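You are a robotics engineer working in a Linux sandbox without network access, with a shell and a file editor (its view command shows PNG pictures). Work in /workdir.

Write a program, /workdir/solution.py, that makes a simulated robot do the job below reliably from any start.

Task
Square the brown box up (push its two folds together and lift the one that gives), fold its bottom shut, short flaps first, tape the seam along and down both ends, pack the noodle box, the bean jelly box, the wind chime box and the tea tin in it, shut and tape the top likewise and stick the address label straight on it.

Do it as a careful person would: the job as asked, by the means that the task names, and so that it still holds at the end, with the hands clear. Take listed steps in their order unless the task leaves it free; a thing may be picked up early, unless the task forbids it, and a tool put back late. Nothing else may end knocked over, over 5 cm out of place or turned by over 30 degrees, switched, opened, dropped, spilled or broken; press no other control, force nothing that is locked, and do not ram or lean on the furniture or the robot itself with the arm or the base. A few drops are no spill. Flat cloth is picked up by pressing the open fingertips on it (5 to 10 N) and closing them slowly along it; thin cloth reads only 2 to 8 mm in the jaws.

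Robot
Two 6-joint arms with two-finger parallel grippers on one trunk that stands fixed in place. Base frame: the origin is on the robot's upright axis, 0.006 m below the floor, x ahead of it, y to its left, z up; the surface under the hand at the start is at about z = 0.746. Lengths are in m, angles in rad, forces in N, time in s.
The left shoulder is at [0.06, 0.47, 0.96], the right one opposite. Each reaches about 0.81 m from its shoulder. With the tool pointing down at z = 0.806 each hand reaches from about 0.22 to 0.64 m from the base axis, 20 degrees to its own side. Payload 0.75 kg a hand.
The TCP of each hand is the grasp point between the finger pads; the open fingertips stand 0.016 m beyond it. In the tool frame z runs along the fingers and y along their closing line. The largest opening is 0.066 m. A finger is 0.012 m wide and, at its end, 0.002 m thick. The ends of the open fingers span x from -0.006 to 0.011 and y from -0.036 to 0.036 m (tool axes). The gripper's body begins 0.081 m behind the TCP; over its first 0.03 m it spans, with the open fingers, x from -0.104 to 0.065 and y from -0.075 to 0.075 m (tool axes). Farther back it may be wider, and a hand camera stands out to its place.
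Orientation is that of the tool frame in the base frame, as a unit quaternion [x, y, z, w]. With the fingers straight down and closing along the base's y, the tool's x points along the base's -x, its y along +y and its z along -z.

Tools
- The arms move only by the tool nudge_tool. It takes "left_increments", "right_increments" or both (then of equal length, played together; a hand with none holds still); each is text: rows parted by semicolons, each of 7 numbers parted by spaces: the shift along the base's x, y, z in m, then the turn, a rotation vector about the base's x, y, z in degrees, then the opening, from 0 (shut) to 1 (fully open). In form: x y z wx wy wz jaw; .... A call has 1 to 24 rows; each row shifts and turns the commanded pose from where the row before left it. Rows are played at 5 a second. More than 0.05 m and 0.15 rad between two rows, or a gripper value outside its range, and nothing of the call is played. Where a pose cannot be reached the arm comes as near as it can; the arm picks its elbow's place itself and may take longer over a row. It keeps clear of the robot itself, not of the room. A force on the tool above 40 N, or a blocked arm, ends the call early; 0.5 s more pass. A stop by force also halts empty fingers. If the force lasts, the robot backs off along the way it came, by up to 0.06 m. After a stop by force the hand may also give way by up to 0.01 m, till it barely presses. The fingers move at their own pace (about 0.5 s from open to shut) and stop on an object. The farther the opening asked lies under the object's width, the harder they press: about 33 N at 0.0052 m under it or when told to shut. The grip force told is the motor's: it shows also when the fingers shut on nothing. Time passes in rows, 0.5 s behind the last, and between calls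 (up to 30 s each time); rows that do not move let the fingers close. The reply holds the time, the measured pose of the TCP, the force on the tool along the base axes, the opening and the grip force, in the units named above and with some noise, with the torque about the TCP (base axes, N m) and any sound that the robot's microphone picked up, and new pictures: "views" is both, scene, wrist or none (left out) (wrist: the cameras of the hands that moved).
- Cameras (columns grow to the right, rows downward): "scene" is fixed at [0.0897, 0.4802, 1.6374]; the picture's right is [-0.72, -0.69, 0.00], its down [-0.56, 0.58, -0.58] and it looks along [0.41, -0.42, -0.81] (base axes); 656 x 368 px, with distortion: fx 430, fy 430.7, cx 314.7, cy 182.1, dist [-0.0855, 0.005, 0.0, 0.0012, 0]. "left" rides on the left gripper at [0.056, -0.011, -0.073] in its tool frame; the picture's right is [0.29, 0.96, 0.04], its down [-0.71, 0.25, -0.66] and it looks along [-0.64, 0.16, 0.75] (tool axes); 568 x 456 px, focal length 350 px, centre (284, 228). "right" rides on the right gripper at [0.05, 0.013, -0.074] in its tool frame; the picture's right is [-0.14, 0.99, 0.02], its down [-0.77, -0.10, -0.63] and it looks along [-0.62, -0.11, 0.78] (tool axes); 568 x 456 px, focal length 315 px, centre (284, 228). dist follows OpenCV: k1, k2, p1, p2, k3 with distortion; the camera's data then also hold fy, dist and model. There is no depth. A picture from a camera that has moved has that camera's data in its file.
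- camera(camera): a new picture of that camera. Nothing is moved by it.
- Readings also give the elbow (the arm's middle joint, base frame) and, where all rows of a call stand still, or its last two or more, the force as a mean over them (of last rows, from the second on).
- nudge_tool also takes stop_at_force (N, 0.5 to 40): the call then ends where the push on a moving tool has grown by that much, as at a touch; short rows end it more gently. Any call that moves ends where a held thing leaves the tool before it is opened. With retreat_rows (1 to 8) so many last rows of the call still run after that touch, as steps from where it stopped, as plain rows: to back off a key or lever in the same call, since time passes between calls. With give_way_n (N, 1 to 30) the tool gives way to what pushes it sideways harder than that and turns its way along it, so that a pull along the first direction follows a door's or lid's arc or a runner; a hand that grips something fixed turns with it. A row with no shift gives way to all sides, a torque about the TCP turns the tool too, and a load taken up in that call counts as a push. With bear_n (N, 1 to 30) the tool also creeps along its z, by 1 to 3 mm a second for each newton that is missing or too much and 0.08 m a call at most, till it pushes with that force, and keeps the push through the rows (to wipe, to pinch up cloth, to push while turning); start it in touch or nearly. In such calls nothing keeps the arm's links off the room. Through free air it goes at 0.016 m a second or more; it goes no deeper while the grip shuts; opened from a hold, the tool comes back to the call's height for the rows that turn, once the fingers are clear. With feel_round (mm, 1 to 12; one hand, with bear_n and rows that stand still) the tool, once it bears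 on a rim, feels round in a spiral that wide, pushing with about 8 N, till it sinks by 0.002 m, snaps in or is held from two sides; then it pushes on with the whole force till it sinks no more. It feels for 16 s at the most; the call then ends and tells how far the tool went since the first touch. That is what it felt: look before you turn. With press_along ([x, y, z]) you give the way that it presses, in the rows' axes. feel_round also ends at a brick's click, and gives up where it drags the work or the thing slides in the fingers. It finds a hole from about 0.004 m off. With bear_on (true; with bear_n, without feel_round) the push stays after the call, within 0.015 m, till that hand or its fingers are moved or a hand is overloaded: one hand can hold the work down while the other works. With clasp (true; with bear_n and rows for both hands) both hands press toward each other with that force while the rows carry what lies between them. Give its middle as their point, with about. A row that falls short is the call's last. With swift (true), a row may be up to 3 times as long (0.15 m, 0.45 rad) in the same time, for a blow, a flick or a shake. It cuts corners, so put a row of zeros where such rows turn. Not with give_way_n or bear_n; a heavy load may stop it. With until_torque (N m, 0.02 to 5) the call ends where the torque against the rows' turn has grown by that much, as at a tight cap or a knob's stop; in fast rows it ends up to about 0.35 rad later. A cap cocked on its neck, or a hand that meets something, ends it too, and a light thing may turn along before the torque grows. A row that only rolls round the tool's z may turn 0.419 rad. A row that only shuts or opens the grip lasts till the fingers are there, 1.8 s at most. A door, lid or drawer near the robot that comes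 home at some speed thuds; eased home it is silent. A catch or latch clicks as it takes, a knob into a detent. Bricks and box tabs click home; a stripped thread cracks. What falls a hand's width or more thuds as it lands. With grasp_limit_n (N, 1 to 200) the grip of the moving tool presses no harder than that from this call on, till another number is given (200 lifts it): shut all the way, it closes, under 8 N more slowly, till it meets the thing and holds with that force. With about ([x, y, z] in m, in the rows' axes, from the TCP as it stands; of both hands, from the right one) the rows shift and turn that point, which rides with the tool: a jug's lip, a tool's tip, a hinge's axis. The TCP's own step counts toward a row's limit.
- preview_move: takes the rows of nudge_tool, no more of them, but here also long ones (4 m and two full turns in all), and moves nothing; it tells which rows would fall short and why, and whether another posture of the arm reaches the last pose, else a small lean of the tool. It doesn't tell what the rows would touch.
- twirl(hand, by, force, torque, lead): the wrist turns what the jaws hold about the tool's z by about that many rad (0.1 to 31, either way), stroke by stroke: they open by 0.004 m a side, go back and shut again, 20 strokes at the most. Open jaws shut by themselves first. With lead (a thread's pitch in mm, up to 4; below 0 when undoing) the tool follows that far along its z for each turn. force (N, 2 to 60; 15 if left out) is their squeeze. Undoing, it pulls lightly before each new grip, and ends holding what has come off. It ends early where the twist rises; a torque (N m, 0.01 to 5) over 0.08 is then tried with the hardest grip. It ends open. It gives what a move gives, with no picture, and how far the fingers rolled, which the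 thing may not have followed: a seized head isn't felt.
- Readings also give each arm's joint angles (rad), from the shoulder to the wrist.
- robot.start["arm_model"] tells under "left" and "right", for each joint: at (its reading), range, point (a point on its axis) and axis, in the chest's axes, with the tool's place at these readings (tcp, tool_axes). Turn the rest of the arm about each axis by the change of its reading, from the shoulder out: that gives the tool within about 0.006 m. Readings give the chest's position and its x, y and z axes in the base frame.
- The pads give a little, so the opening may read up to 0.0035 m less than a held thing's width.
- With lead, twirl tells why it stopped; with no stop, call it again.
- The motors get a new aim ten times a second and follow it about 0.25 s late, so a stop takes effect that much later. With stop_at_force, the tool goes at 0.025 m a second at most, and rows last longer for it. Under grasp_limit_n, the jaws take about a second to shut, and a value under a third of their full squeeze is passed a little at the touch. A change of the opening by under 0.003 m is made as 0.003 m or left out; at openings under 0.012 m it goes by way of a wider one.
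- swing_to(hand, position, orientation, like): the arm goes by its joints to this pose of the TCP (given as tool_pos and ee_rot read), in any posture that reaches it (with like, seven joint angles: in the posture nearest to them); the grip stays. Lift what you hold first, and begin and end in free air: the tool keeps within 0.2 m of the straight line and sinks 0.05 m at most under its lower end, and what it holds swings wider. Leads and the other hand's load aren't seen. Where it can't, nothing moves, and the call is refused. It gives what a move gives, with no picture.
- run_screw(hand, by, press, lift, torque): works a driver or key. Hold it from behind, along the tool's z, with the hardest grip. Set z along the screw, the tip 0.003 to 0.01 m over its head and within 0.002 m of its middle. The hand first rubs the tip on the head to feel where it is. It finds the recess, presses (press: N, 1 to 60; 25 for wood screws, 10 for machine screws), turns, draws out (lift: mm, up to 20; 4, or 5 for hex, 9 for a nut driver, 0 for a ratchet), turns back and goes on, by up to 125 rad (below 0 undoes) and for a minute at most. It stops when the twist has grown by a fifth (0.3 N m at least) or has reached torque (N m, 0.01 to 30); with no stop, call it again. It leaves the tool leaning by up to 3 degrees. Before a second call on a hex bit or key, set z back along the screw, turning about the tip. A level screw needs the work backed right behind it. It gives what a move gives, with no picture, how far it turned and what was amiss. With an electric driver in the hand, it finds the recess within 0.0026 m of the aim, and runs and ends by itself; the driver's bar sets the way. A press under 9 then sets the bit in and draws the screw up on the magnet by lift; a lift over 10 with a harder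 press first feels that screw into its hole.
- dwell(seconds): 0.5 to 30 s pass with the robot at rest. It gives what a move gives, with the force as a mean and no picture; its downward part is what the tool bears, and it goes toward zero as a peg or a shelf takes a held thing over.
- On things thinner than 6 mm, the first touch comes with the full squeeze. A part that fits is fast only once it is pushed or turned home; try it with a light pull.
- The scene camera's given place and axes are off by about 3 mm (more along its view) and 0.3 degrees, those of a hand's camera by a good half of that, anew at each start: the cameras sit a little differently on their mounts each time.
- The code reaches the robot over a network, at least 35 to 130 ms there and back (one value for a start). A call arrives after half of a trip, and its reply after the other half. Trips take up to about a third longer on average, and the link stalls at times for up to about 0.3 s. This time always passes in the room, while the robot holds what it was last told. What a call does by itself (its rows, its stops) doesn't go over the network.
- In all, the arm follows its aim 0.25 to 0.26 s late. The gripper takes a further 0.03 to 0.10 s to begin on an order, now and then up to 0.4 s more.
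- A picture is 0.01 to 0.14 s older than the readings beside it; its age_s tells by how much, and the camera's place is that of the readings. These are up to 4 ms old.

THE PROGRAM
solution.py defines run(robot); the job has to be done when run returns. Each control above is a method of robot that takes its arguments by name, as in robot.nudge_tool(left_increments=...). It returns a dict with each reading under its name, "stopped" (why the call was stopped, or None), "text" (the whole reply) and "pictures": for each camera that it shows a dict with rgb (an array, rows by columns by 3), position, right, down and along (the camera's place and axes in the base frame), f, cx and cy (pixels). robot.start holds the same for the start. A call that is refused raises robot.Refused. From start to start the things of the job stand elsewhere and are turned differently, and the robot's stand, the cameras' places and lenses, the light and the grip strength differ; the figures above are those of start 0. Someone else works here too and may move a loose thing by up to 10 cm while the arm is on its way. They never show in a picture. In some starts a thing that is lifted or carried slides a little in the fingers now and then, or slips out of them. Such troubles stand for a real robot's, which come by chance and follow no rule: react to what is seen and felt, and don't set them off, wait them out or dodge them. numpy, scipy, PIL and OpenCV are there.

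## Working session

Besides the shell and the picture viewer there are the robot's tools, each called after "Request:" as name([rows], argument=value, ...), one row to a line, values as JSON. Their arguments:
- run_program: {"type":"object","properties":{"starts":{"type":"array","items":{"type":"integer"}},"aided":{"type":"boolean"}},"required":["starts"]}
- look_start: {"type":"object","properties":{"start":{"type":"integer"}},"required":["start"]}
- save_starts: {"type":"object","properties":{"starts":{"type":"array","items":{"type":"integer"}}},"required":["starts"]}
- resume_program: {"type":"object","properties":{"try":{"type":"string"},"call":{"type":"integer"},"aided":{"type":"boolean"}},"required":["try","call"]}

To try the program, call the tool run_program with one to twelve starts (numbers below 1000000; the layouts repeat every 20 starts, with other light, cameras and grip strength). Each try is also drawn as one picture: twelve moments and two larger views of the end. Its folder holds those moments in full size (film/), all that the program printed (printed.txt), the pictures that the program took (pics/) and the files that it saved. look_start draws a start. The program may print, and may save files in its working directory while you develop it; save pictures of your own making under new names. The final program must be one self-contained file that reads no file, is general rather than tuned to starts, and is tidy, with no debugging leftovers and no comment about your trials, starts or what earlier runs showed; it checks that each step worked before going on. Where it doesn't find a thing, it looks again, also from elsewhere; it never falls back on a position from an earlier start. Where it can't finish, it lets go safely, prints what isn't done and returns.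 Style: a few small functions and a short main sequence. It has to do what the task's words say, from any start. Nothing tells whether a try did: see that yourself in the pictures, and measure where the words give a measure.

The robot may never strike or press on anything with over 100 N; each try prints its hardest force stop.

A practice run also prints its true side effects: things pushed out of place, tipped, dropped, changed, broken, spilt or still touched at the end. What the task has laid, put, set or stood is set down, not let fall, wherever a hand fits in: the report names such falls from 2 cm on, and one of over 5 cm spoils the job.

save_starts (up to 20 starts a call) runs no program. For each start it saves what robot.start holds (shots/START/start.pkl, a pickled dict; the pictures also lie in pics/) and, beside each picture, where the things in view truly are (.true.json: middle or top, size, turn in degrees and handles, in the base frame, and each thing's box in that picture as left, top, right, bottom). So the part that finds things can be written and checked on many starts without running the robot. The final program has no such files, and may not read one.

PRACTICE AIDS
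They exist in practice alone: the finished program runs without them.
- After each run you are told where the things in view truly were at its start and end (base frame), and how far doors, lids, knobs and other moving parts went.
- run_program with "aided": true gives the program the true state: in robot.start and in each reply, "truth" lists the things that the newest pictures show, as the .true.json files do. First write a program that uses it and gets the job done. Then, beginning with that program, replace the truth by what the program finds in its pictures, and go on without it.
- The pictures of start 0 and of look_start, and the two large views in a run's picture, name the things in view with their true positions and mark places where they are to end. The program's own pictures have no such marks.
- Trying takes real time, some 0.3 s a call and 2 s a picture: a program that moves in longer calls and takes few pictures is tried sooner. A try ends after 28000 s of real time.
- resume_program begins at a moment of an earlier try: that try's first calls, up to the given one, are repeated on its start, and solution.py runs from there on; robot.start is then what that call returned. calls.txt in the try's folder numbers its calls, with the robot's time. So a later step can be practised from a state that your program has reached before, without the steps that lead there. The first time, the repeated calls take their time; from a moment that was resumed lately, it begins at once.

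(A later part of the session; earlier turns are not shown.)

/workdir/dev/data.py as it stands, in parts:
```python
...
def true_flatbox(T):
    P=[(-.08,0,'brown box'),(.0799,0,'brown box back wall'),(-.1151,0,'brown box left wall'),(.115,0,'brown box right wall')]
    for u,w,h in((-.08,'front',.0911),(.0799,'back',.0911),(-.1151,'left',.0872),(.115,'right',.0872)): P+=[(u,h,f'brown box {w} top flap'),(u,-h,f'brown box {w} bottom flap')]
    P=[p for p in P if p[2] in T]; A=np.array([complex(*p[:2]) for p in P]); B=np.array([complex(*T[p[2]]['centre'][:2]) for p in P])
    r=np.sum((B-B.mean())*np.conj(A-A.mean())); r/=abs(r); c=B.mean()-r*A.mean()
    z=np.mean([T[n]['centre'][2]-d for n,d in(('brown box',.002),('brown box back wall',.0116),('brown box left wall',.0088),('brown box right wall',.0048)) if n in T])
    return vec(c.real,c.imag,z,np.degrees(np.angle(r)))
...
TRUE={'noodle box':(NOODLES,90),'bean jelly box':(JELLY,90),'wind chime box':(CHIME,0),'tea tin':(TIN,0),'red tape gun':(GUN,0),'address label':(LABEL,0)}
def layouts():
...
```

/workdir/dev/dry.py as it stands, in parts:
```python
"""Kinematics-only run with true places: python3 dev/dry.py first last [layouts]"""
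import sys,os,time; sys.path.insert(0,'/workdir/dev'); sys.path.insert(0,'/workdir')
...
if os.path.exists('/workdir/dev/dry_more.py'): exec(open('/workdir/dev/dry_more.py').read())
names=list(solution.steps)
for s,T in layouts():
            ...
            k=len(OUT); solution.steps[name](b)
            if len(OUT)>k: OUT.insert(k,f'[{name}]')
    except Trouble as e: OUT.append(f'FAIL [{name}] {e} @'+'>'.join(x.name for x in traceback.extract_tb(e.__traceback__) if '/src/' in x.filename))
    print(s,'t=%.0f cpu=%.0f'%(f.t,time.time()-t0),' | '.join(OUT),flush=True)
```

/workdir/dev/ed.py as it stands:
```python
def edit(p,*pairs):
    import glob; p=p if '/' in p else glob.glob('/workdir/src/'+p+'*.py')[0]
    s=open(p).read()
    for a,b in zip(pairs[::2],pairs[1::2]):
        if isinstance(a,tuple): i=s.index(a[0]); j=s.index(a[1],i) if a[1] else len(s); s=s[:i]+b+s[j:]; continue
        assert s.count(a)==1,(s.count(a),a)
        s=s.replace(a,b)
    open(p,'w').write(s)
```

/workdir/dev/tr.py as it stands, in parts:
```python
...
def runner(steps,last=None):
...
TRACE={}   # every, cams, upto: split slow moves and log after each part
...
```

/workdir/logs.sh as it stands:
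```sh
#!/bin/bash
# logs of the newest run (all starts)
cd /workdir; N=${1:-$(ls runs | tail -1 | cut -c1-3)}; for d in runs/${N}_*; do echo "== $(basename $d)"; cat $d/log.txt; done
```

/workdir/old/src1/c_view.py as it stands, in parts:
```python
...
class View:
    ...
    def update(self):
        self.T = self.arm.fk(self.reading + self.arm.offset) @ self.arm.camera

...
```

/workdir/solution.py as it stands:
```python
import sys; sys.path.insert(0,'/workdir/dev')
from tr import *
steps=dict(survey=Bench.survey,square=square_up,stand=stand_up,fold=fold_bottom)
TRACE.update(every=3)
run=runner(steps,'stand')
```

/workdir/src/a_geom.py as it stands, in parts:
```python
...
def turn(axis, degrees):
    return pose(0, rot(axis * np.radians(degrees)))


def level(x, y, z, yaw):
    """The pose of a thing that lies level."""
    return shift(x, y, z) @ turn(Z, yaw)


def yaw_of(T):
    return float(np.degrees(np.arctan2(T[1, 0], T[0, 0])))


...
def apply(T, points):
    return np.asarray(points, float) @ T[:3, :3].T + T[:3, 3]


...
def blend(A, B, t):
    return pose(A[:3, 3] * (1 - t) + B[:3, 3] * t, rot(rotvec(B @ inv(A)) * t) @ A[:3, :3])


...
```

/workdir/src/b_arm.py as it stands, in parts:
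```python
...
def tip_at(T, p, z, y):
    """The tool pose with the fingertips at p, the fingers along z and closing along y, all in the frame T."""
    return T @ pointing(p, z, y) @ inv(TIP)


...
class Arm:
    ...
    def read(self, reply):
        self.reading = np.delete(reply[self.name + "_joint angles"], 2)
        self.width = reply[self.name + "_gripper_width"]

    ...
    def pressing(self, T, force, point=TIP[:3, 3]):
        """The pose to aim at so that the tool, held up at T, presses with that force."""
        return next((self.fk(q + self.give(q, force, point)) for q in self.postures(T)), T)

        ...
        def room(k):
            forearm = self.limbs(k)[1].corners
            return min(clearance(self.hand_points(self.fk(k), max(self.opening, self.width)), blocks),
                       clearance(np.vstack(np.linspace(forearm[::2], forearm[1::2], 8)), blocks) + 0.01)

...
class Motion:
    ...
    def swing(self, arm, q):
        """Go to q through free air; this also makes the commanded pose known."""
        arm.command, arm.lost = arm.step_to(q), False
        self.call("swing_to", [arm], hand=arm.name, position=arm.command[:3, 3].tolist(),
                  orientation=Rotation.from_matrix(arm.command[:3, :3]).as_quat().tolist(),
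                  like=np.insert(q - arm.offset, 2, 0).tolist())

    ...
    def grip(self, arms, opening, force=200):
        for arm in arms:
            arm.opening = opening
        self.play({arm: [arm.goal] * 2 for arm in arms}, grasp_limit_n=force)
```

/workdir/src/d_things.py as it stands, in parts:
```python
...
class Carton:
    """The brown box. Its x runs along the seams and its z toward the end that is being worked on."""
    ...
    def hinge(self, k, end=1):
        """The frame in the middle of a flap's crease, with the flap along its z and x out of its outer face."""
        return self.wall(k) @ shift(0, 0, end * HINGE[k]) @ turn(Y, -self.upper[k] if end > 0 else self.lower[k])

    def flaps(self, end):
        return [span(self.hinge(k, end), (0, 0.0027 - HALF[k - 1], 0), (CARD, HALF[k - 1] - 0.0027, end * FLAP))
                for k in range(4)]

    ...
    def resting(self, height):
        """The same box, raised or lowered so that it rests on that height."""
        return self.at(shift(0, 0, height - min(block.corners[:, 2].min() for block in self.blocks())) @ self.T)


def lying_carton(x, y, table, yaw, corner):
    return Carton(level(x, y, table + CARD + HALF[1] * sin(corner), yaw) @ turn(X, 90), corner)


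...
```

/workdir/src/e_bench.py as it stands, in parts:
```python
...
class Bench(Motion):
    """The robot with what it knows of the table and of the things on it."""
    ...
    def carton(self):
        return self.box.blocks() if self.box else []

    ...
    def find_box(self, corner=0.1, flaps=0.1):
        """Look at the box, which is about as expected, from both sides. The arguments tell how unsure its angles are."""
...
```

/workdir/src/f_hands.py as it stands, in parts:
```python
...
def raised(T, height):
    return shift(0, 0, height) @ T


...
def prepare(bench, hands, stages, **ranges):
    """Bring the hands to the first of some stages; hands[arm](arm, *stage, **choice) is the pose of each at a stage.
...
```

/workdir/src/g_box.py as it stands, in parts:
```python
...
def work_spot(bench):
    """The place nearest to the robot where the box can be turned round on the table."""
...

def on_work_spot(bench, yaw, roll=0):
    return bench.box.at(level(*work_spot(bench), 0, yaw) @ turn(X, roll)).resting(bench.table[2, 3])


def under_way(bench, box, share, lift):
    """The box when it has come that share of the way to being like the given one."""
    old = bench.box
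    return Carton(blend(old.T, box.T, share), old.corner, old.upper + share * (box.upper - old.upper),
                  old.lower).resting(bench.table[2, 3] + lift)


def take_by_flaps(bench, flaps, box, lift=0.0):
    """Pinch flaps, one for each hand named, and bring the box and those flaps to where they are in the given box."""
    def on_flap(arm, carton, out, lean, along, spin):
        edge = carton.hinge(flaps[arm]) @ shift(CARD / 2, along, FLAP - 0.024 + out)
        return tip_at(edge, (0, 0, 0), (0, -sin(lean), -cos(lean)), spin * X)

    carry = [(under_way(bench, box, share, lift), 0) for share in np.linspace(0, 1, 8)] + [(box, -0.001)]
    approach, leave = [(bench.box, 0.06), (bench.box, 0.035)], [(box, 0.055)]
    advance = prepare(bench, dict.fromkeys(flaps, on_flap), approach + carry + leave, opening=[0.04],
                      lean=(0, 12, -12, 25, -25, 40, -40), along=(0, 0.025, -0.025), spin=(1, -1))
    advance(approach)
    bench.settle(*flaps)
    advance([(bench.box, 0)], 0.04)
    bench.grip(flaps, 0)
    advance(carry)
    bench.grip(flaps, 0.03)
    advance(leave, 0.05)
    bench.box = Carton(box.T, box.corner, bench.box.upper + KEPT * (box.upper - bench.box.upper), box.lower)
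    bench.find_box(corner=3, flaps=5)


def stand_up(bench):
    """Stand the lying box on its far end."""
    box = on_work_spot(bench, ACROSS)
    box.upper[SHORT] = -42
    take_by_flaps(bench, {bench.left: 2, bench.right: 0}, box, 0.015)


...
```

```bash
cd /workdir && python3 - <<'E'
import sys; sys.path.insert(0,'dev')
from ed import edit
edit('g',("def on_work_spot","def under_way"),'''def on_work_spot(bench, yaw, roll=0):
    """The box as it would stand on the work spot, or lie a little behind it to leave the hands room."""
    x, y = work_spot(bench)
    return bench.box.at(level(max(x, 0.47) if roll else x, y, 0, yaw) @ turn(X, roll)).resting(bench.table[2, 3])


''',"lean=(0, 12, -12, 25, -25, 40, -40), along=(0, 0.025, -0.025)","lean=(0, 12, -12, 30, -30, 52, -52), along=(0, 0.035, -0.035)",
"    box = on_work_spot(bench, ACROSS)\n","""    if bench.box.T[0, 3] < 0.45 or abs(yaw_of(bench.box.T) - ACROSS) > 12:
        take_by_flaps(bench, {bench.right: 1}, on_work_spot(bench, ACROSS, 90))
    box = on_work_spot(bench, ACROSS)
""")
s=open('dev/dry.py').read()
s=s.replace("""            if len(OUT)>k: OUT.insert(k,f'[{name}]')""","""            if len(OUT)>k: OUT.insert(k,f'[{name}]')
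            if name in QUIET: OUT.clear()""").replace("names=list(solution.steps)","""names=list(solution.steps); QUIET=[]
if ':' in args[0]: first,args[0]=args[0].split(':'); QUIET=names[:names.index(first)]
if 'square' in QUIET: solution.steps['square']=lambda b: setattr(b,'box',lying_carton(*(apply(b.box.T,(.1,0,0))[:2]*(0,1)+(work_spot(b)[0],0)),b.table[2,3],yaw_of(b.box.T),90))""")
open('dev/dry.py','w').write(s)
E
cat > dry.sh <<'E'
#!/bin/bash
# all layouts on two processors
cd /workdir; export OMP_NUM_THREADS=1 OPENBLAS_NUM_THREADS=1
python3 dev/dry.py "$@" 0 1 2 3 4 5 6 7 8 9 > tmp/d0.txt 2>&1 & python3 dev/dry.py "$@" 10 11 12 13 14 15 16 17 18 19 > tmp/d1.txt 2>&1; wait; cat tmp/d0.txt tmp/d1.txt | cut -c1-${W:-400}
E
chmod +x dry.sh; time ./dry.sh stand:fold
```

```text
0 t=129 cpu=3 [stand] | plan right 0.48 open=0.04 lean=0 alon=0 spin=1 (strain 0.00@0/12 d=0.375 q=[ 1.6  0.6  2.  -1.5  1.6 -2.1]; gap 7@0) | plan left 0.69 open=0.04 lean=-30 alon=0 spin=1 (strain 0.58@9/12 d=0.543 q=[0.4 0.6 1.1 0.8 1.7 0.2]; gap 7@0) | plan right 0.45 open=0.04 lean=30 alon=0.035 spin=-1 (strain 0.76@9/12 d=0.557 q=[0.3 0.7 1.  0.8 1.8 0.2]; gap 30@0) | [fold] | plan right 0.4
1 t=4 cpu=1 plan left 2.77 open=0.04 lean=-30 alon=0 spin=1 (strain 1.01@9/12 d=0.576 q=[0.4 0.8 0.8 0.8 1.8 0.3]; gap -2@0) | FAIL [stand] the left hand has no room or no reach @stand_up>take_by_flaps>prepare>reach
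2 t=129 cpu=3 [stand] | plan left 1.17 open=0.04 lean=-52 alon=0.035 spin=1 (strain 1.12@9/12 d=0.584 q=[0.5 0.9 0.7 1.  2.1 0.3]; gap 14@0) | plan right 0.54 open=0.04 lean=30 alon=0.035 spin=-1 (strain 0.82@9/12 d=0.562 q=[0.3 0.7 1.  0.8 1.8 0.1]; gap 23@0) | [fold] | plan right 0.48 open=0.04 lean=52 alon=-0.035 spin=1 (strain 0.77@11/12 d=0.558 q=[ 0.6  0.6  1.   0.9  1.8 -1.8]; gap 30@0)
3 t=130 cpu=3 [stand] | plan right 1.69 open=0.04 lean=0 alon=0 spin=1 (strain 0.00@0/12 d=0.288 q=[ 1.6  0.5  2.3 -1.5  1.6 -1.9]; gap -1@0) | plan left 1.60 open=0.04 lean=-30 alon=-0.035 spin=1 (strain 1.27@9/12 d=0.595 q=[0.5 0.9 0.6 0.9 1.8 0.4]; gap 28@0)
4 t=120 cpu=3 [stand] | plan left 1.39 open=0.04 lean=-52 alon=0.035 spin=1 (strain 1.20@9/12 d=0.590 q=[0.5 1.  0.7 1.  2.1 0.4]; gap 17@0) | plan right 0.87 open=0.04 lean=30 alon=0.035 spin=-1 (strain 1.01@9/12 d=0.576 q=[0.3 0.8 0.8 0.8 1.8 0.2]; gap 29@0) | [fold] | plan right 0.81 open=0.04 lean=52 alon=-0.035 spin=1 (strain 0.97@11/12 d=0.573 q=[ 0.6  0.7  0.9  0.9  1.9 -1.7]; gap 30@0)
5 t=133 cpu=3 [stand] | plan right 1.02 open=0.04 lean=12 alon=0.035 spin=1 (strain 0.30@10/12 d=0.523 q=[ 1.4  0.9  1.3 -1.6  1.6 -2.5]; gap 3@0) | plan left 0.84 open=0.04 lean=-52 alon=0.035 spin=1 (strain 0.98@9/12 d=0.574 q=[0.5 0.9 0.9 1.  2.  0.3]; gap 19@0)
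6 t=134 cpu=3 [stand] | plan right 1.97 open=0.04 lean=12 alon=0.035 spin=1 (strain 0.31@10/12 d=0.523 q=[ 1.4  1.   1.3 -1.6  1.6 -2.5]; gap -2@0) | plan left 0.82 open=0.04 lean=-52 alon=0.035 spin=1 (strain 0.97@9/12 d=0.573 q=[0.5 0.9 0.9 0.9 2.  0.3]; gap 17@0)
7 t=4 cpu=0 plan right 3.41 open=0.04 lean=0 alon=0 spin=1 (strain 0.00@0/12 d=0.310 q=[ 1.6  0.6  2.3 -1.5  1.6 -1.9]; gap -7@0) | FAIL [stand] the right hand has no room or no reach @stand_up>take_by_flaps>prepare>reach
8 t=120 cpu=3 [stand] | plan right 1.12 open=0.04 lean=-52 alon=0.035 spin=1 (strain 0.00@0/12 d=0.241 q=[ 1.4  0.5  2.5  0.6 -1.4  1.5]; gap 3@0) | plan left 0.86 open=0.04 lean=-52 alon=0.035 spin=1 (strain 0.99@9/12 d=0.574 q=[0.5 0.9 0.8 0.9 2.  0.3]; gap 18@0) | plan right 0.50 open=0.04 lean=30 alon=0.035 spin=-1 (strain 0.79@9/12 d=0.559 q=[0.3 0.7 1.  0.8 1.8 0.2]; gap 30@0) | [fold] | pla
9 t=119 cpu=3 [stand] | plan right 0.65 open=0.04 lean=-52 alon=0.035 spin=1 (strain 0.00@0/12 d=0.303 q=[ 1.4  0.5  2.3  0.8 -1.3  1.3]; gap 7@0) | plan left 0.93 open=0.04 lean=-52 alon=0.035 spin=1 (strain 1.02@9/12 d=0.577 q=[0.5 0.9 0.8 1.  2.1 0.3]; gap 19@0) | plan right 0.55 open=0.04 lean=30 alon=0.035 spin=-1 (strain 0.83@9/12 d=0.562 q=[0.3 0.7 1.  0.8 1.8 0.2]; gap 30@0) | [fold] | pla
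10 t=131 cpu=2 [stand] | plan left 0.56 open=0.04 lean=0 alon=-0.035 spin=1 (strain 0.00@0/12 d=0.389 q=[ 1.5  0.7  1.9 -1.6  1.5  2.7]; gap 6@0) | [fold] | plan right 0.49 open=0.04 lean=52 alon=-0.035 spin=1 (strain 0.78@11/12 d=0.558 q=[ 0.6  0.6  1.   0.9  1.8 -1.8]; gap 30@0)
11 t=4 cpu=1 plan right 2.44 open=0.04 lean=-52 alon=0.035 spin=1 (strain 0.00@0/12 d=0.257 q=[ 1.4  0.5  2.5  0.6 -1.4  1.5]; gap -3@0) | FAIL [stand] the right hand has no room or no reach @stand_up>take_by_flaps>prepare>reach
12 t=132 cpu=3 [stand] | plan right 0.98 open=0.04 lean=12 alon=0 spin=1 (strain 0.00@0/12 d=0.224 q=[ 1.6  0.4  2.6 -1.6  1.6 -1.7]; gap 3@0) | plan left 1.21 open=0.04 lean=-52 alon=0.035 spin=1 (strain 1.14@9/12 d=0.585 q=[0.5 0.9 0.7 1.  2.1 0.3]; gap 19@0) | plan right 0.74 open=0.04 lean=30 alon=0.035 spin=-1 (strain 0.95@9/12 d=0.571 q=[0.3 0.8 0.9 0.8 1.8 0.2]; gap 30@0) | [fold] | plan ri
13 t=121 cpu=3 [stand] | plan left 1.03 open=0.04 lean=-52 alon=0.035 spin=1 (strain 1.07@9/12 d=0.580 q=[0.5 0.9 0.8 1.  2.1 0.3]; gap 18@0) | plan right 0.62 open=0.04 lean=30 alon=0.035 spin=-1 (strain 0.88@9/12 d=0.566 q=[0.3 0.7 0.9 0.8 1.8 0.2]; gap 30@0) | [fold] | plan right 0.62 open=0.04 lean=52 alon=-0.035 spin=1 (strain 0.87@11/12 d=0.565 q=[ 0.6  0.6  0.9  0.9  1.8 -1.8]; gap 30@0)
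14 t=4 cpu=1 plan left 3.88 open=0.04 lean=0 alon=-0.035 spin=1 (strain 0.49@0/12 d=0.513 q=[ 1.5  1.   1.3 -1.6  1.6  2.3]; gap -9@0) | FAIL [stand] the left hand has no room or no reach @stand_up>take_by_flaps>prepare>reach
15 t=129 cpu=3 [stand] | plan left 0.62 open=0.04 lean=-30 alon=0 spin=1 (strain 0.56@9/12 d=0.542 q=[0.4 0.6 1.1 0.8 1.7 0.2]; gap 7@0) | [fold] | plan right 0.48 open=0.04 lean=52 alon=-0.035 spin=1 (strain 0.77@11/12 d=0.558 q=[ 0.6  0.6  1.   0.9  1.8 -1.8]; gap 30@0)
16 t=4 cpu=5 FAIL [stand] there is no clear way for the right arm @stand_up>take_by_flaps>prepare>reach>travel>route
17 t=118 cpu=3 [stand] | plan left 0.63 open=0.04 lean=-30 alon=0 spin=1 (strain 0.56@9/12 d=0.542 q=[0.4 0.6 1.1 0.8 1.7 0.2]; gap 7@0) | [fold] | plan right 0.48 open=0.04 lean=52 alon=-0.035 spin=1 (strain 0.77@11/12 d=0.557 q=[ 0.6  0.6  1.   0.9  1.8 -1.8]; gap 30@0)
18 t=4 cpu=1 plan left 3.66 open=0.04 lean=-30 alon=0 spin=1 (strain 0.97@9/12 d=0.573 q=[0.4 0.8 0.9 0.8 1.8 0.2]; gap -6@0) | FAIL [stand] the left hand has no room or no reach @stand_up>take_by_flaps>prepare>reach
19 t=120 cpu=3 [stand] | plan right 0.81 open=0.04 lean=-52 alon=0.035 spin=1 (strain 0.14@0/12 d=0.207 q=[ 1.2  0.5  2.6  0.2 -1.5  1.6]; gap 5@0) | plan left 0.69 open=0.04 lean=-52 alon=0.035 spin=1 (strain 0.90@9/12 d=0.568 q=[0.5 0.8 0.9 0.9 2.  0.2]; gap 15@0)
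real	0m24.155s
user	0m47.357s
sys	0m0.261s
```

```bash
cd /workdir && cat dev/layouts.py | head -30; python3 - <<'E'
import sys; sys.path.insert(0,'dev')
from data import *
for s,T in layouts():
    p=true_flatbox(T)
    print(s,'box',p[:2].round(2),int(p[3]),*[f"{n.split()[-2][:4]}({T[n]['centre'][0]:.2f},{T[n]['centre'][1]:.2f},{T[n]['yaw']:.0f})" for n in TRUE if n in T])
E
```

```text
import json,glob,sys; sys.path.insert(0,'/workdir/dev')
import numpy as np,cv2
def layout(s):
    T={}
    for f in glob.glob(f'/workdir/shots/{s}/pics/*.true.json'):
        for t in json.load(open(f))['things']: T[t['name']]=t
    return T
if __name__=='__main__':
    ims=[]
    for s in range(20):
        im=np.full((200,390,3),255,np.uint8); P=lambda p:np.stack([195-np.asarray(p)[...,1]*280,230-np.asarray(p)[...,0]*280+10],-1).round().astype(np.int32)
        for x in np.arange(.2,.9,.1): cv2.line(im,P((x,-1)),P((x,1)),(225,225,225))
        for y in np.arange(-.6,.7,.1): cv2.line(im,P((0,y)),P((1,y)),(225,225,225) if abs(y)>.01 else (150,150,150))
        T=layout(s)
        for n,t in T.items():
            if 'size' not in t or 'centre' not in t: continue
            a=np.radians(t['yaw']); Rm=np.array([[np.cos(a),-np.sin(a)],[np.sin(a),np.cos(a)]])
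            c=np.array([[-1,-1],[1,-1],[1,1],[-1,1]])*np.array(t['size'][:2])/2
            if n=='brown box': c=np.array([[-.115,-.13],[.275,-.13],[.275,.13],[-.115,.13]])
            if n=='red tape gun':
                cv2.circle(im,P(Rm@(.037,.009)+t['centre'][:2]),15,(0,0,255)); c=np.array([[-.153,-.028],[.15,-.06],[.0,-.006],[-.153,-.006]])
            col={'no':(255,0,0),'be':(0,0,150),'wi':(0,180,200),'te':(0,150,0),'re':(0,0,255),'br':(50,100,160)}.get(n[:2],(0,0,0))
            cv2.polylines(im,[P(c@Rm.T+t['centre'][:2])],True,col)
        cv2.putText(im,str(s),(3,14),0,.5,(0,0,0)); im[-1]=0; im[:,-1]=0; ims.append(im)
    cv2.imwrite('/workdir/tmp/a.png',np.vstack([np.hstack(ims[i:i+4]) for i in range(0,20,4)]))
0 box [ 0.45 -0.01] -91 nood(0.42,0.25,-91) jell(0.49,0.33,-90) chim(0.45,0.41,-49) tea(0.32,-0.24,-74) addr(0.61,0.30,-92)
1 box [ 0.5  -0.02] -85 nood(0.49,0.35,167) jell(0.43,0.22,-113) chim(0.35,0.47,-110) tea(0.43,-0.27,-92) tape(0.56,-0.36,47) addr(0.63,0.30,-86)
2 box [ 0.46 -0.09] -110 nood(0.43,0.16,-96) jell(0.38,0.29,29) chim(0.64,0.34,141) tea(0.29,-0.27,-104) tape(0.51,-0.44,-29) addr(0.61,0.19,-100)
3 box [ 0.46 -0.11] -94 nood(0.46,0.13,-101) jell(0.46,0.25,164) chim(0.37,-0.34,-85) tea(0.59,0.29,-112) tape(0.57,-0.40,30) addr(0.64,0.15,-107)
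4 box [ 0.47 -0.  ] -93 nood(0.45,0.24,-88) jell(0.51,0.40,-31) chim(0.37,0.49,61) tea(0.33,-0.25,-92) tape(0.48,-0.35,36) addr(0.64,0.30,-94)
5 box [ 0.4 -0.1] -69 nood(0.46,0.28,175) jell(0.36,0.15,-86) chim(0.32,0.32,-117) tea(0.28,-0.34,-95) tape(0.50,-0.37,49) addr(0.56,0.25,-120)
6 box [ 0.39 -0.11] -68 nood(0.39,0.17,-102) jell(0.36,0.27,-93) chim(0.49,0.32,-152) tea(0.29,-0.35,-87) addr(0.57,0.17,-101)
7 box [ 0.4  -0.08] -92 nood(0.36,0.19,-71) jell(0.49,0.35,104) chim(0.30,0.44,-158) tea(0.27,-0.34,-99) tape(0.43,-0.42,-4) addr(0.57,0.22,-92)
8 box [ 0.45 -0.05] -98 nood(0.47,0.23,-99) jell(0.42,0.36,-86) chim(0.56,0.34,-15) tea(0.51,-0.30,-113) addr(0.65,0.29,-93)
9 box [ 0.45 -0.01] -102 nood(0.43,0.24,-92) jell(0.36,0.36,-171) chim(0.46,0.39,-46) tea(0.46,-0.26,-97) addr(0.59,0.34,-82)
10 box [ 0.43 -0.08] -84 nood(0.49,0.22,-108) jell(0.55,0.32,160) chim(0.43,0.32,64) tea(0.33,-0.33,-91) tape(0.45,-0.40,8) addr(0.65,0.24,-100)
11 box [ 0.44 -0.02] -96 nood(0.40,0.22,85) jell(0.31,0.32,-92) chim(0.36,0.43,89) tea(0.35,-0.25,-67) addr(0.50,0.39,-95)
12 box [ 0.46 -0.11] -77 nood(0.44,0.19,100) jell(0.64,0.26,151) chim(0.53,0.28,172) tea(0.29,-0.28,-68) addr(0.64,0.10,-77)
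13 box [ 0.46 -0.05] -97 nood(0.42,0.20,-89) jell(0.37,0.33,100) chim(0.41,0.41,-87) tea(0.32,-0.29,-101) tape(0.50,-0.38,-21) addr(0.60,0.26,-75)
14 box [ 0.49 -0.03] -86 nood(0.54,0.28,17) jell(0.43,0.28,-62) chim(0.63,0.42,140) tea(0.46,-0.29,-91) addr(0.67,0.25,-100)
15 box [0.4  0.02] -89 nood(0.33,0.41,-26) jell(0.37,0.27,86) chim(0.51,0.44,-164) tea(0.30,-0.21,-79) addr(0.55,0.33,-90)
16 box [ 0.47 -0.1 ] -100 nood(0.51,0.22,-97) jell(0.41,0.31,148) chim(0.56,0.32,140) tea(0.38,-0.33,-89) addr(0.71,0.20,-74)
17 box [0.4  0.05] -82 nood(0.59,0.34,-83) jell(0.64,0.08,93) chim(0.38,0.36,-61) tea(0.40,-0.22,1) tape(0.54,-0.46,28) addr(0.62,0.21,-97)
18 box [ 0.49 -0.04] -90 nood(0.46,0.20,-101) jell(0.43,0.29,-82) chim(0.36,-0.30,153) tea(0.50,0.40,-79) tape(0.53,-0.39,25) addr(0.65,0.27,-91)
19 box [ 0.42 -0.02] -84 nood(0.47,0.42,100) jell(0.22,0.46,-173) chim(0.30,0.26,-18) tea(0.32,-0.29,-88) addr(0.54,0.30,-84)
```

```bash
cd /workdir && python3 - <<'E'
import sys; sys.path.insert(0,'dev')
from ed import edit
edit('g',("def on_work_spot","def flap_point"),'''def on_work_spot(bench, yaw, roll=0):
    return bench.box.at(level(*work_spot(bench), 0, yaw) @ turn(X, roll)).resting(bench.table[2, 3])


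def under_way(bench, box, lift):
    """The box on its way to where the given one is."""
    return [box.at(blend(bench.box.T, box.T, t)).resting(bench.table[2, 3] + lift) for t in np.linspace(0, 1, 8)]


def roll_box(bench, roll):
    """Lift the box by its ends and roll its near side up. The fingertips hold only while they stand square to the card."""
    def on_end(arm, carton, gap, up, slant):
        point = arm.sign * (END + 0.001 + gap) * X + upward * (0, 0.035, 0.036 - 0.028 * sin(slant))
        back = upward * (0, sin(slant), cos(slant))
        tool = tip_at(carton.T, point, -arm.sign * X - 0.09 * back, np.cross(arm.sign * X, back))
        return raised(tool, up) if gap else arm.pressing(tool, -9 * arm.sign * carton.T[:3, 0])

    first, last = bench.box, on_work_spot(bench, ACROSS, roll)
    upward = np.round(first.T[2, :3] + last.T[2, :3])
    stages = [(first, 0.03, 0.07), (first, 0.018, 0), *[(first, 0, 0)] * 3, *((box, 0, 0) for box in under_way(bench, last, 0.024)),
              (last, 0, 0), (last, 0, 0), (last, 0.012, 0), (last, 0.025, 0.09)]
    prepare(bench, dict.fromkeys(bench.arms, on_end), stages, opening=[0.056], slant=(0, 25, 50, 75))(stages)
    bench.box = last
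    bench.find_box(corner=3, flaps=3)


def turn_box(bench, yaw):
    """Take the box by its near long flap and slide it round on the table."""
    def on_flap(arm, carton, up, lean, along, spin):
        return tip_at(carton.hinge(3), (CARD / 2, along, FLAP - 0.022 + up), (0, -sin(lean), -cos(lean)), spin * X)

    last = on_work_spot(bench, yaw)
    approach, slide = [(bench.box, 0.05), (bench.box, 0)], [(box, 0) for box in under_way(bench, last, 0)]
    advance = prepare(bench, {bench.right: on_flap}, approach + slide + [(last, 0.045)], opening=[0.04],
                      lean=(40, 50, 60), along=(0, -0.03), spin=(1, -1))
    advance(approach)
    bench.grip([bench.right], 0)
    advance(slide, 0.05)
    bench.grip([bench.right], 0.03)
    advance([(last, 0.045)])
    bench.box = last
    bench.find_box(corner=2, flaps=5)


''',"    take_by_flaps(bench, {bench.right: 3}, on_work_spot(bench, ASLANT))\n","    turn_box(bench, ASLANT)\n","KEPT = 0.6  # the share of a bend that a crease keeps\n","")
E
cat > solution.py <<'E'
import sys; sys.path.insert(0,'/workdir/dev')
from tr import *
def flip(bench):
    bench.box=Carton(bench.box.T,90,[90]*4); bench.box=on_work_spot(bench,ACROSS)
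    for a in bench.arms: bench.swing(a,PARKED)
    roll_box(bench,-90)
    box=bench.box; bench.box = Carton(box.T @ turn(X, 180), box.corner, box.lower[[0, 3, 2, 1]], box.upper)
    roll_box(bench,0); turn_box(bench,ASLANT)
steps=dict(survey=Bench.survey,square=square_up,stand=lambda b:roll_box(b,0),fold=fold_bottom,flip=flip)
TRACE.update(every=3)
run=runner(steps,'stand')
E
W=500 ./dry.sh stand:flip | sed 's/ q=\[[^]]*\]//g; s/open=[0-9.]* //g; s/\[fold\] | plan right 0.[4-6][^|]*//'
```

```text
0 t=234 cpu=4 [flip] | set aside noodle box | by [0.019 0.005] | set aside tea tin | by [ 0.    -0.065] | plan left 0.66 slan=0 (strain 0.00@0/17 d=0.331; gap 5@15)
1 t=236 cpu=4 [fold] | plan right 1.04 lean=60 alon=-0.03 spin=1 (strain 1.11@10/11 d=0.583; gap 30@0) | [flip] | set aside bean jelly box | by [-0.035  0.   ] | set aside tea tin | by [-0.013 -0.048]
2 t=213 cpu=3 [stand] | plan left 1.03 slan=25 (strain 1.07@2/17 d=0.564; gap 11@1) | [flip] | set aside noodle box | plan left 1.89 spin=180 pitc=-10  (strain 0.11@2/5 d=0.508; gap -15@4) | plan left 1.89 spin=180 pitc=-10  (strain 0.23@0/5 d=0.508; gap -15@4) | by [-0.018 -0.03 ] | plan left 0.87 slan=0 (strain 0.10@13/17 d=0.458 q=[ 0.4  0.9  1.6 -1
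3 t=135 cpu=2 set aside noodle box | plan left inf | FAIL [flip] the left hand has no room or no reach @roll_box>prepare>set_aside>again>transfer>take>reach
4 t=237 cpu=4 | [flip] | set aside noodle box | by [0.009 0.034] | set aside tape gun | by [-0.009 -0.034]
5 t=254 cpu=5 [stand] | plan right 0.51 slan=75 (strain 0.18@2/17 d=0.469; gap 7@2) | [flip] | set aside noodle box | plan left 0.46 spin=0 pitc=45  (strain 0.00@0/5 d=0.417; gap -4@4) | plan left 0.46 spin=0 pitc=45  (strain 0.00@0/5 d=0.434; gap -10@4) | by [0.013 0.048] | set aside bean jelly box | plan left 0.94 spin=0 pitc=-10  (strain 0.00@0/5 d=
6 t=227 cpu=4 [stand] | set aside tape gun | by [-0.033 -0.056] | [flip] | set aside noodle box | by [-0.056  0.033] | plan left 1.07 slan=0 (strain 0.00@0/17 d=0.334; gap 2@15)
7 t=209 cpu=4 [flip] | set aside noodle box | by [-0.017  0.063] | plan left 0.88 slan=0 (strain 0.01@13/17 d=0.442; gap 4@15)
8 t=244 cpu=4 [flip] | set aside noodle box | by [-0.013  0.048] | set aside tea tin | by [0.034 0.009]
9 t=271 cpu=4 [flip] | set aside tea tin | by [-0.05  0.  ] | set aside noodle box | by [0.014 0.014] | set aside tea tin | by [-0.032 -0.056] | plan left 0.80 slan=0 (strain 0.00@0/17 d=0.337; gap 4@15)
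10 t=232 cpu=4 [stand] | set aside tape gun | by [ 0.034 -0.009] | [flip] | set aside noodle box | plan left 1.00 spin=0 pitc=30  (strain 0.96@1/5 d=0.396; gap -7@4) | plan left 1.00 spin=0 pitc=30  (strain 0.96@1/5 d=0.396; gap -7@4) | by [ 0.078 -0.078]
11 t=241 cpu=4 [flip] | set aside noodle box | by [-0.018  0.03 ] | set aside tea tin | by [-0.035 -0.035] | plan left 0.70 slan=0 (strain 0.00@0/17 d=0.330; gap 5@15)
12 t=203 cpu=3 | [flip] | set aside noodle box | by [-0.036  0.135]
13 t=208 cpu=3 | [flip] | set aside noodle box | by [-0.    0.05] | plan left 0.75 slan=0 (strain 0.00@0/17 d=0.342; gap 4@15)
14 t=211 cpu=3 [fold] | plan right 0.95 lean=60 alon=-0.03 spin=1 (strain 1.07@10/11 d=0.580; gap 30@0) | [flip] | set aside tea tin | by [-0.056 -0.033]
15 t=178 cpu=3 [flip] | plan left 1.30 slan=0 (strain 0.00@0/17 d=0.329; gap 1@15)
16 t=209 cpu=4 | [flip] | set aside noodle box | by [0.052 0.193]
17 t=202 cpu=4 [flip] | plan right 0.50 slan=0 (strain 0.00@0/17 d=0.338; gap 6@13) | set aside tea tin | by [-0.092 -0.025]
18 t=139 cpu=3 [fold] | plan right 0.93 lean=60 alon=-0.03 spin=1 (strain 1.06@10/11 d=0.580; gap 30@0) | set aside noodle box | plan left 2.68 spin=180 pitc=-30  (strain 1.14@2/5 d=0.585; gap -0@4) | FAIL [flip] the left hand has no room or no reach @roll_box>prepare>set_aside>again>transfer>take>reach
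19 t=179 cpu=3 [flip] | plan left 1.53 slan=0 (strain 0.00@0/17 d=0.330; gap -0@15)
```

Request:
resume_program(try="070_start19", call=179, aided=true)

```text
start 19: the program ran to its end; ended at 313 s after 34 calls; force stops 0; side effects: none; picture: runs/077_start19/film.png
truly, at the start (base frame, m): brown box middle [0.409, 0.058, 0.737], turned -84.0 degrees; noodle box middle [0.474, 0.418, 0.751], turned 100.0 degrees; brown box inside top [0.365, 0.054, 0.819], turned -84.0 degrees; bean jelly box middle [0.222, 0.46, 0.75], turned -173.0 degrees; wind chime box middle [0.298, 0.264, 0.762], turned -18.0 degrees; tea tin middle [0.319, -0.286, 0.77], turned -88.0 degrees; address label middle [0.536, 0.302, 0.81], turned -84.0 degrees; brown box back bottom flap middle [0.334, -0.11, 0.746], turned to 0.0 degrees (shut 90.0, open 0.0); brown box front bottom flap middle [0.318, 0.049, 0.737], turned to 0.0 degrees (shut 90.0, open 0.0); brown box back wall middle [0.425, -0.101, 0.746], turned to 178.0 degrees (shut 90.0, open 0.0); brown box left bottom flap middle [0.319, 0.085, 0.744], turned to 0.0 degrees (shut 90.0, open 0.0); brown box left wall middle [0.406, 0.093, 0.744], turned to 2.0 degrees (shut 90.0, open 0.0); brown box back top flap middle [0.516, -0.092, 0.746], turned to 0.0 degrees (shut 90.0, open 0.0); brown box front top flap middle [0.5, 0.067, 0.737], turned to 0.0 degrees (shut 90.0, open 0.0); brown box left top flap middle [0.493, 0.102, 0.744], turned to 0.0 degrees (shut 90.0, open 0.0); label feeder middle [0.562, 0.304, 0.773], turned -84.0 degrees
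truly, at the end (base frame, m): brown box middle [0.327, -0.021, 0.867], turned -89.0 degrees; noodle box middle [0.474, 0.418, 0.751], turned 100.0 degrees; brown box inside top [0.408, -0.019, 0.911], turned -89.0 degrees; bean jelly box middle [0.222, 0.46, 0.75], turned -173.0 degrees; wind chime box middle [0.298, 0.264, 0.762], turned -18.0 degrees; tea tin middle [0.319, -0.286, 0.77], turned -88.0 degrees; address label middle [0.536, 0.302, 0.81], turned -84.0 degrees; brown box right bottom flap middle [0.411, -0.136, 0.954], turned to 1.3 degrees (shut 90.0, open 0.0); brown box left bottom flap middle [0.406, 0.097, 0.954], turned to 0.0 degrees (shut 90.0, open 0.0); brown box front bottom flap middle [0.327, -0.021, 0.958], turned to 0.0 degrees (shut 90.0, open 0.0); brown box right wall middle [0.411, -0.137, 0.867], turned to 88.9 degrees (shut 90.0, open 0.0); brown box left wall middle [0.406, 0.097, 0.867], turned to 88.9 degrees (shut 90.0, open 0.0); brown box back bottom flap middle [0.49, -0.019, 0.958], turned to 0.0 degrees (shut 90.0, open 0.0); brown box right top flap middle [0.411, -0.137, 0.779], turned to 0.0 degrees (shut 90.0, open 0.0); brown box back wall middle [0.49, -0.019, 0.867], turned to 91.1 degrees (shut 90.0, open 0.0); brown box left top flap middle [0.406, 0.097, 0.779], turned to 0.0 degrees (shut 90.0, open 0.0)
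truly, parts that move: brown box back bottom flap turns from 90 (shut) to 0 (open) degrees: 0 at the start, 0 to 0 on the way, 0 at the end; brown box front bottom flap turns from 90 (shut) to 0 (open) degrees: 0 at the start, 0 to 0 on the way, 0 at the end; brown box back wall turns from 90 (shut) to 0 (open) degrees: 178 at the start, 89.8 to 178 on the way, 91.1 at the end; brown box left bottom flap turns from 90 (shut) to 0 (open) degrees: 0 at the start, 0 to 0 on the way, 0 at the end; brown box left wall turns from 90 (shut) to 0 (open) degrees: 2 at the start, 2 to 90.2 on the way, 88.9 at the end; brown box back top flap turns from 90 (shut) to 0 (open) degrees: 0 at the start, 0 to 0.4 on the way, 0.4 at the end; brown box front top flap turns from 90 (shut) to 0 (open) degrees: 0 at the start, 0 to 0.6 on the way, 0.6 at the end; brown box left top flap turns from 90 (shut) to 0 (open) degrees: 0 at the start, 0 to 0 on the way, 0 at the end
```

```bash
cd /workdir && ./logs.sh
```

```text
== 077_start19
  plan left 0.05 open=0.056 slan=0 
  plan right 0.11 open=0.056 slan=50 
   3/17 #185 c=90 b[1 0 0 0] t[0 0 0 1] [ 0.419 -0.059  0.819] -85 [-0.  1.  0.] l[8 6 4][-12  26  12] r[  8 -10   2][ -7 -21   8]
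   6/17 #188 c=88 b[1 0 0 0] t[0 0 0 1] [ 0.418 -0.058  0.837] -84 [0.02 1.   0.01] l[ 6  6 -4][  7   6 -16] r[ 8 -9  0][ 14 -11 -11]
   9/17 #191 c=88 b[1 0 0 0] t[0 0 0 1] [ 0.413 -0.043  0.9  ] -85 [-0.    0.78  0.63] l[ 8  7 -3][-4 14 -9] r[  9 -12  -3][ -1 -16  -9]
   12/17 #194 c=89 b[1 0 0 0] t[0 0 0 1] [ 0.41  -0.026  0.904] -88 [-0.01  0.22  0.98] l[10 10  2][-13  18   5] r[  9 -12   0][-12 -19   3]
   15/17 #197 c=89 b[1 0 0 0] t[0 0 0 1] [ 0.41  -0.021  0.867] -89 [-0. -0.  1.] l[12 10  4][-13  19   8] r[ 10 -13   2][-13 -18   8]
   17/17 #200 c=89 b[1 0 0 0] t[0 0 0 1] [ 0.408 -0.02   0.867] -89 [-0. -0.  1.] l[ 2 -1 -1][ 0  0 -8] r[-1  3  0][14  4 -8]
  box [94] moved [-6. -0.] 1 c=89 [ 0  1  0 -1] err [ 6. -5.  1.] -0.4 c=89 b[1 0 0 0] t[0 0 0 1]
CKPT stand 077_start19 213 t=313
```

```bash
cd /workdir && python3 - <<'E'
import sys; sys.path.insert(0,'dev')
from ed import edit
edit('g',("def on_work_spot","def roll_box"),'''def on_work_spot(bench, yaw):
    return bench.box.at(level(*work_spot(bench), 0, yaw)).resting(bench.table[2, 3])


def under_way(bench, last, lift):
    """The box on its way to being like the given one."""
    box = bench.box
    return [Carton(blend(box.T, last.T, t), box.corner, box.upper + t * (last.upper - box.upper),
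                   box.lower).resting(bench.table[2, 3] + lift) for t in np.linspace(0, 1, 8)]


''',"def roll_box(bench, roll):","def roll_box(bench, last):","    first, last = bench.box, on_work_spot(bench, ACROSS, roll)\n","    first = bench.box\n",
("def turn_box","def flap_point"),'''def take_by_flaps(bench, flaps, last, lift=0.0):
    """Pinch a flap with each hand named, and bring the box and these flaps to where they are in the given box."""
    def on_flap(arm, box, out, lean, along, spin):
        point = (CARD / 2, along, FLAP - 0.022 + out)
        return tip_at(box.hinge(flaps[arm]), point, (0, -arm.sign * sin(lean), -cos(lean)), spin * X)

    first, carry = bench.box, [(box, 0) for box in under_way(bench, last, lift) + [last]]
    advance = prepare(bench, dict.fromkeys(flaps, on_flap), [(first, 0.045)] + carry + [(last, 0.045)], opening=[0.04],
                      lean=(40, 50, 30, 60), along=(0, 0.03, -0.03), spin=(1, -1))
    advance([(first, 0)], 0.04)
    bench.grip(flaps, 0)
    advance(carry, 0.06)
    bench.grip(flaps, 0.03)
    advance([(last, 0.045)], 0.05)
    bench.box = Carton(last.T, last.corner, first.upper + KEPT * (last.upper - first.upper), last.lower)
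    bench.find_box(corner=2, flaps=6)


def flip(bench):
    """Turn the box over onto its shut end."""
    x, y = work_spot(bench)
    roll_box(bench, bench.box.at(level(x + 0.04, y, 0, ACROSS) @ turn(X, -90)).resting(bench.table[2, 3]))
    bench.box = Carton(bench.box.T @ turn(X, 180), 90, lower=bench.box.upper)
    upright = on_work_spot(bench, ACROSS)
    upright.upper[SHORT] = -60
    take_by_flaps(bench, {bench.left: 2, bench.right: 0}, upright, 0.015)
    take_by_flaps(bench, {bench.right: 3}, on_work_spot(bench, ASLANT))


''',"    turn_box(bench, ASLANT)\n","    take_by_flaps(bench, {bench.right: 3}, on_work_spot(bench, ASLANT))\n","ASLANT = -37","KEPT = 0.6  # the share of a bend that a crease keeps\nASLANT = -37")
E
cat > solution.py <<'E'
import sys; sys.path.insert(0,'/workdir/dev')
from tr import *
def flip_(bench):
    bench.box=Carton(bench.box.T,90,[90]*4); bench.box=on_work_spot(bench,ACROSS)
    for a in bench.arms: bench.swing(a,PARKED)
    flip(bench)
steps=dict(survey=Bench.survey,square=square_up,stand=lambda b:roll_box(b,on_work_spot(b,ACROSS)),fold=fold_bottom,flip=flip_)
TRACE.update(every=5)
run=runner(steps,'fold')
E
W=500 ./dry.sh flip:flip | sed 's/ q=\[[^]]*\]//g; s/open=[0-9.]* //g; s/\[fold\] | plan right 0.[4-6][^|]*//'
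```

```text
0 t=178 cpu=3 
1 t=185 cpu=3 [flip] | plan right 0.45 lean=40 alon=-0.03 spin=1 (strain 0.82@10/11 d=0.561; gap 30@0)
2 t=181 cpu=3 
3 t=177 cpu=3 
4 t=204 cpu=4 [flip] | set aside tape gun | by [-0.02 -0.  ]
5 t=178 cpu=3 
6 t=199 cpu=4 
7 t=180 cpu=3 
8 t=183 cpu=3 
9 t=212 cpu=4 [flip] | set aside tea tin | by [-0.014  0.014]
10 t=205 cpu=4 
11 t=180 cpu=3 
12 t=177 cpu=3 
13 t=178 cpu=3 
14 t=181 cpu=3 
15 t=176 cpu=3 
16 t=185 cpu=4 
17 t=179 cpu=3 
18 t=185 cpu=4 
19 t=179 cpu=3 
```

Request:
resume_program(try="077_start19", call=213, aided=true)

```text
start 19: the program ran to its end; ended at 398 s after 65 calls; force stops 0; side effects: gift box back bottom is still touched; gift box front bottom is still touched; picture: runs/078_start19/film.png
truly, at the start (base frame, m): brown box middle [0.409, 0.058, 0.737], turned -84.0 degrees; noodle box middle [0.474, 0.418, 0.751], turned 100.0 degrees; brown box inside top [0.365, 0.054, 0.819], turned -84.0 degrees; bean jelly box middle [0.222, 0.46, 0.75], turned -173.0 degrees; wind chime box middle [0.298, 0.264, 0.762], turned -18.0 degrees; tea tin middle [0.319, -0.286, 0.77], turned -88.0 degrees; address label middle [0.536, 0.302, 0.81], turned -84.0 degrees; brown box back bottom flap middle [0.334, -0.11, 0.746], turned to 0.0 degrees (shut 90.0, open 0.0); brown box front bottom flap middle [0.318, 0.049, 0.737], turned to 0.0 degrees (shut 90.0, open 0.0); brown box back wall middle [0.425, -0.101, 0.746], turned to 178.0 degrees (shut 90.0, open 0.0); brown box left bottom flap middle [0.319, 0.085, 0.744], turned to 0.0 degrees (shut 90.0, open 0.0); brown box left wall middle [0.406, 0.093, 0.744], turned to 2.0 degrees (shut 90.0, open 0.0); brown box back top flap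 middle [0.516, -0.092, 0.746], turned to 0.0 degrees (shut 90.0, open 0.0); brown box front top flap middle [0.5, 0.067, 0.737], turned to 0.0 degrees (shut 90.0, open 0.0); brown box left top flap middle [0.493, 0.102, 0.744], turned to 0.0 degrees (shut 90.0, open 0.0); label feeder middle [0.562, 0.304, 0.773], turned -84.0 degrees
truly, at the end (base frame, m): brown box middle [0.373, -0.085, 0.867], turned -37.0 degrees; noodle box middle [0.474, 0.418, 0.751], turned 100.0 degrees; brown box inside top [0.422, -0.02, 0.911], turned -37.0 degrees; bean jelly box middle [0.222, 0.46, 0.75], turned -173.0 degrees; wind chime box middle [0.298, 0.264, 0.762], turned -18.0 degrees; tea tin middle [0.319, -0.286, 0.77], turned -88.0 degrees; address label middle [0.536, 0.302, 0.81], turned -84.0 degrees; brown box front bottom flap middle [0.397, -0.053, 0.921], turned to 84.5 degrees (shut 90.0, open 0.0); brown box back bottom flap middle [0.447, 0.013, 0.921], turned to 84.0 degrees (shut 90.0, open 0.0); brown box left bottom flap middle [0.361, 0.026, 0.914], turned to 89.4 degrees (shut 90.0, open 0.0); brown box back wall middle [0.472, 0.045, 0.867], turned to 90.3 degrees (shut 90.0, open 0.0); brown box right bottom flap middle [0.483, -0.065, 0.914], turned to 89.4 degrees (shut 90.0, open 0.0); brown box left wall middle [0.329, 0.051, 0.867], turned to 89.7 degrees (shut 90.0, open 0.0); brown box right wall middle [0.516, -0.09, 0.867], turned to 89.7 degrees (shut 90.0, open 0.0); brown box back top flap middle [0.471, 0.045, 0.775], turned to 0.8 degrees (shut 90.0, open 0.0); brown box front top flap middle [0.373, -0.084, 0.775], turned to 1.0 degrees (shut 90.0, open 0.0)
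truly, parts that move: brown box back bottom flap turns from 90 (shut) to 0 (open) degrees: 0 at the start, 0 to 84 on the way, 84 at the end; brown box front bottom flap turns from 90 (shut) to 0 (open) degrees: 0 at the start, -0.2 to 84.5 on the way, 84.5 at the end; brown box back wall turns from 90 (shut) to 0 (open) degrees: 178 at the start, 89.8 to 178 on the way, 90.3 at the end; brown box left bottom flap turns from 90 (shut) to 0 (open) degrees: 0 at the start, 0 to 138.5 on the way, 89.4 at the end; brown box left wall turns from 90 (shut) to 0 (open) degrees: 2 at the start, 2 to 90.2 on the way, 89.7 at the end; brown box back top flap turns from 90 (shut) to 0 (open) degrees: 0 at the start, -0.4 to 0.8 on the way, 0.8 at the end; brown box front top flap turns from 90 (shut) to 0 (open) degrees: 0 at the start, 0 to 1.9 on the way, 1 at the end; brown box left top flap turns from 90 (shut) to 0 (open) degrees: 0 at the start, 0 to 0 on the way, 0 at the end
```

```bash
cd /workdir && ./logs.sh
```

```text
== 078_start19
  plan left 0.03 open=0.066 
  plan right 0.02 open=0.066 
   5/14 #218 c=88 b[39 0 38 0] t[0 0 0 1] [ 0.408 -0.019  0.867] -88 [0. 0. 1.] l[4 5 2][-11  14   0] r[ 3 -3  0][-12 -13  -1]
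   10/14 #221 c=88 b[96 0 96 0] t[0 0 0 1] [ 0.407 -0.019  0.867] -88 [0. 0. 1.] l[4 0 6][-4  6  6] r[3 1 6][ 1 -4  7]
   14/14 #224 c=88 b[142 0 138 0] t[0 0 0 1] [ 0.406 -0.019  0.867] -88 [-0. -0.  1.] l[ 0 -5  8][-7  5  4] r[-2  6  4][-9 -6  1]
   5/10 #228 c=88 b[106 0 104 0] t[0 0 0 1] [ 0.406 -0.019  0.867] -88 [-0. -0.  1.] l[-2 -1  0][-1  0 -7] r[-2  1 -1][-1 -1 -8]
   10/10 #231 c=88 b[86 0 84 0] t[0 0 0 1] [ 0.406 -0.019  0.867] -88 [0. 0. 1.] l[ 0 -1  0][ 15 -13   0] r[-1  1 -2][14 11  0]
  box [89] moved [-2.  1.] 0 c=88 [91  1 93  0] err [ 6. -6.  1.] -0.2 c=88 b[86 0 84 0] t[0 -0 0 1]
  plan right 0.31 open=0.04 lean=60 alon=-0.03 spin=1 (strain 0.64@10/11 d=0.548 q=[ 0.6  0.6  1.1  1.   1.8 -1.9]; gap 30@0)
   1/1 #246 c=88 b[86 0 84 0] t[0 -0 0 2] [ 0.406 -0.019  0.867] -88 [0. 0. 1.] r[-2  3  2][3 1 5]
   5/9 #250 c=88 b[86 0 84 0] t[0 -0 0 1] [ 0.412 -0.021  0.867] -59 [0. 0. 1.] r[-1  2  0][-13  -9   0]
   9/9 #253 c=88 b[86 0 84 0] t[0 -0 0 1] [ 0.415 -0.02   0.867] -37 [0. 0. 1.] r[-2  2  1][-18 -11  -2]
   1/1 #257 c=88 b[86 0 84 0] t[0 -0 0 1] [ 0.415 -0.02   0.867] -37 [0. 0. 1.] r[-1  2 -3][ 0  0 -8]
  box [86] moved [ 0. -0.] -0 c=88 [92  1 92  1] err [ 6. -5.  1.] -0.4 c=88 b[86 0 84 0] t[0 -0 0 1]
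  plan left 0.03 open=0.066 
  plan right 0.02 open=0.066 
   5/10 #273 c=90 b[86 28 85 32] t[0 1 0 1] [ 0.422 -0.019  0.867] -37 [ 0. -0.  1.] l[12 10  2][ 1 10 -2] r[-2  0  1][-12 -16   0]
   10/10 #276 c=90 b[89 83 89 84] t[0 1 0 1] [ 0.422 -0.02   0.867] -37 [ 0. -0.  1.] l[ 8  4 10][5 0 9] r[0 1 6][-11 -15   3]
CKPT fold 078_start19 278 t=398
```

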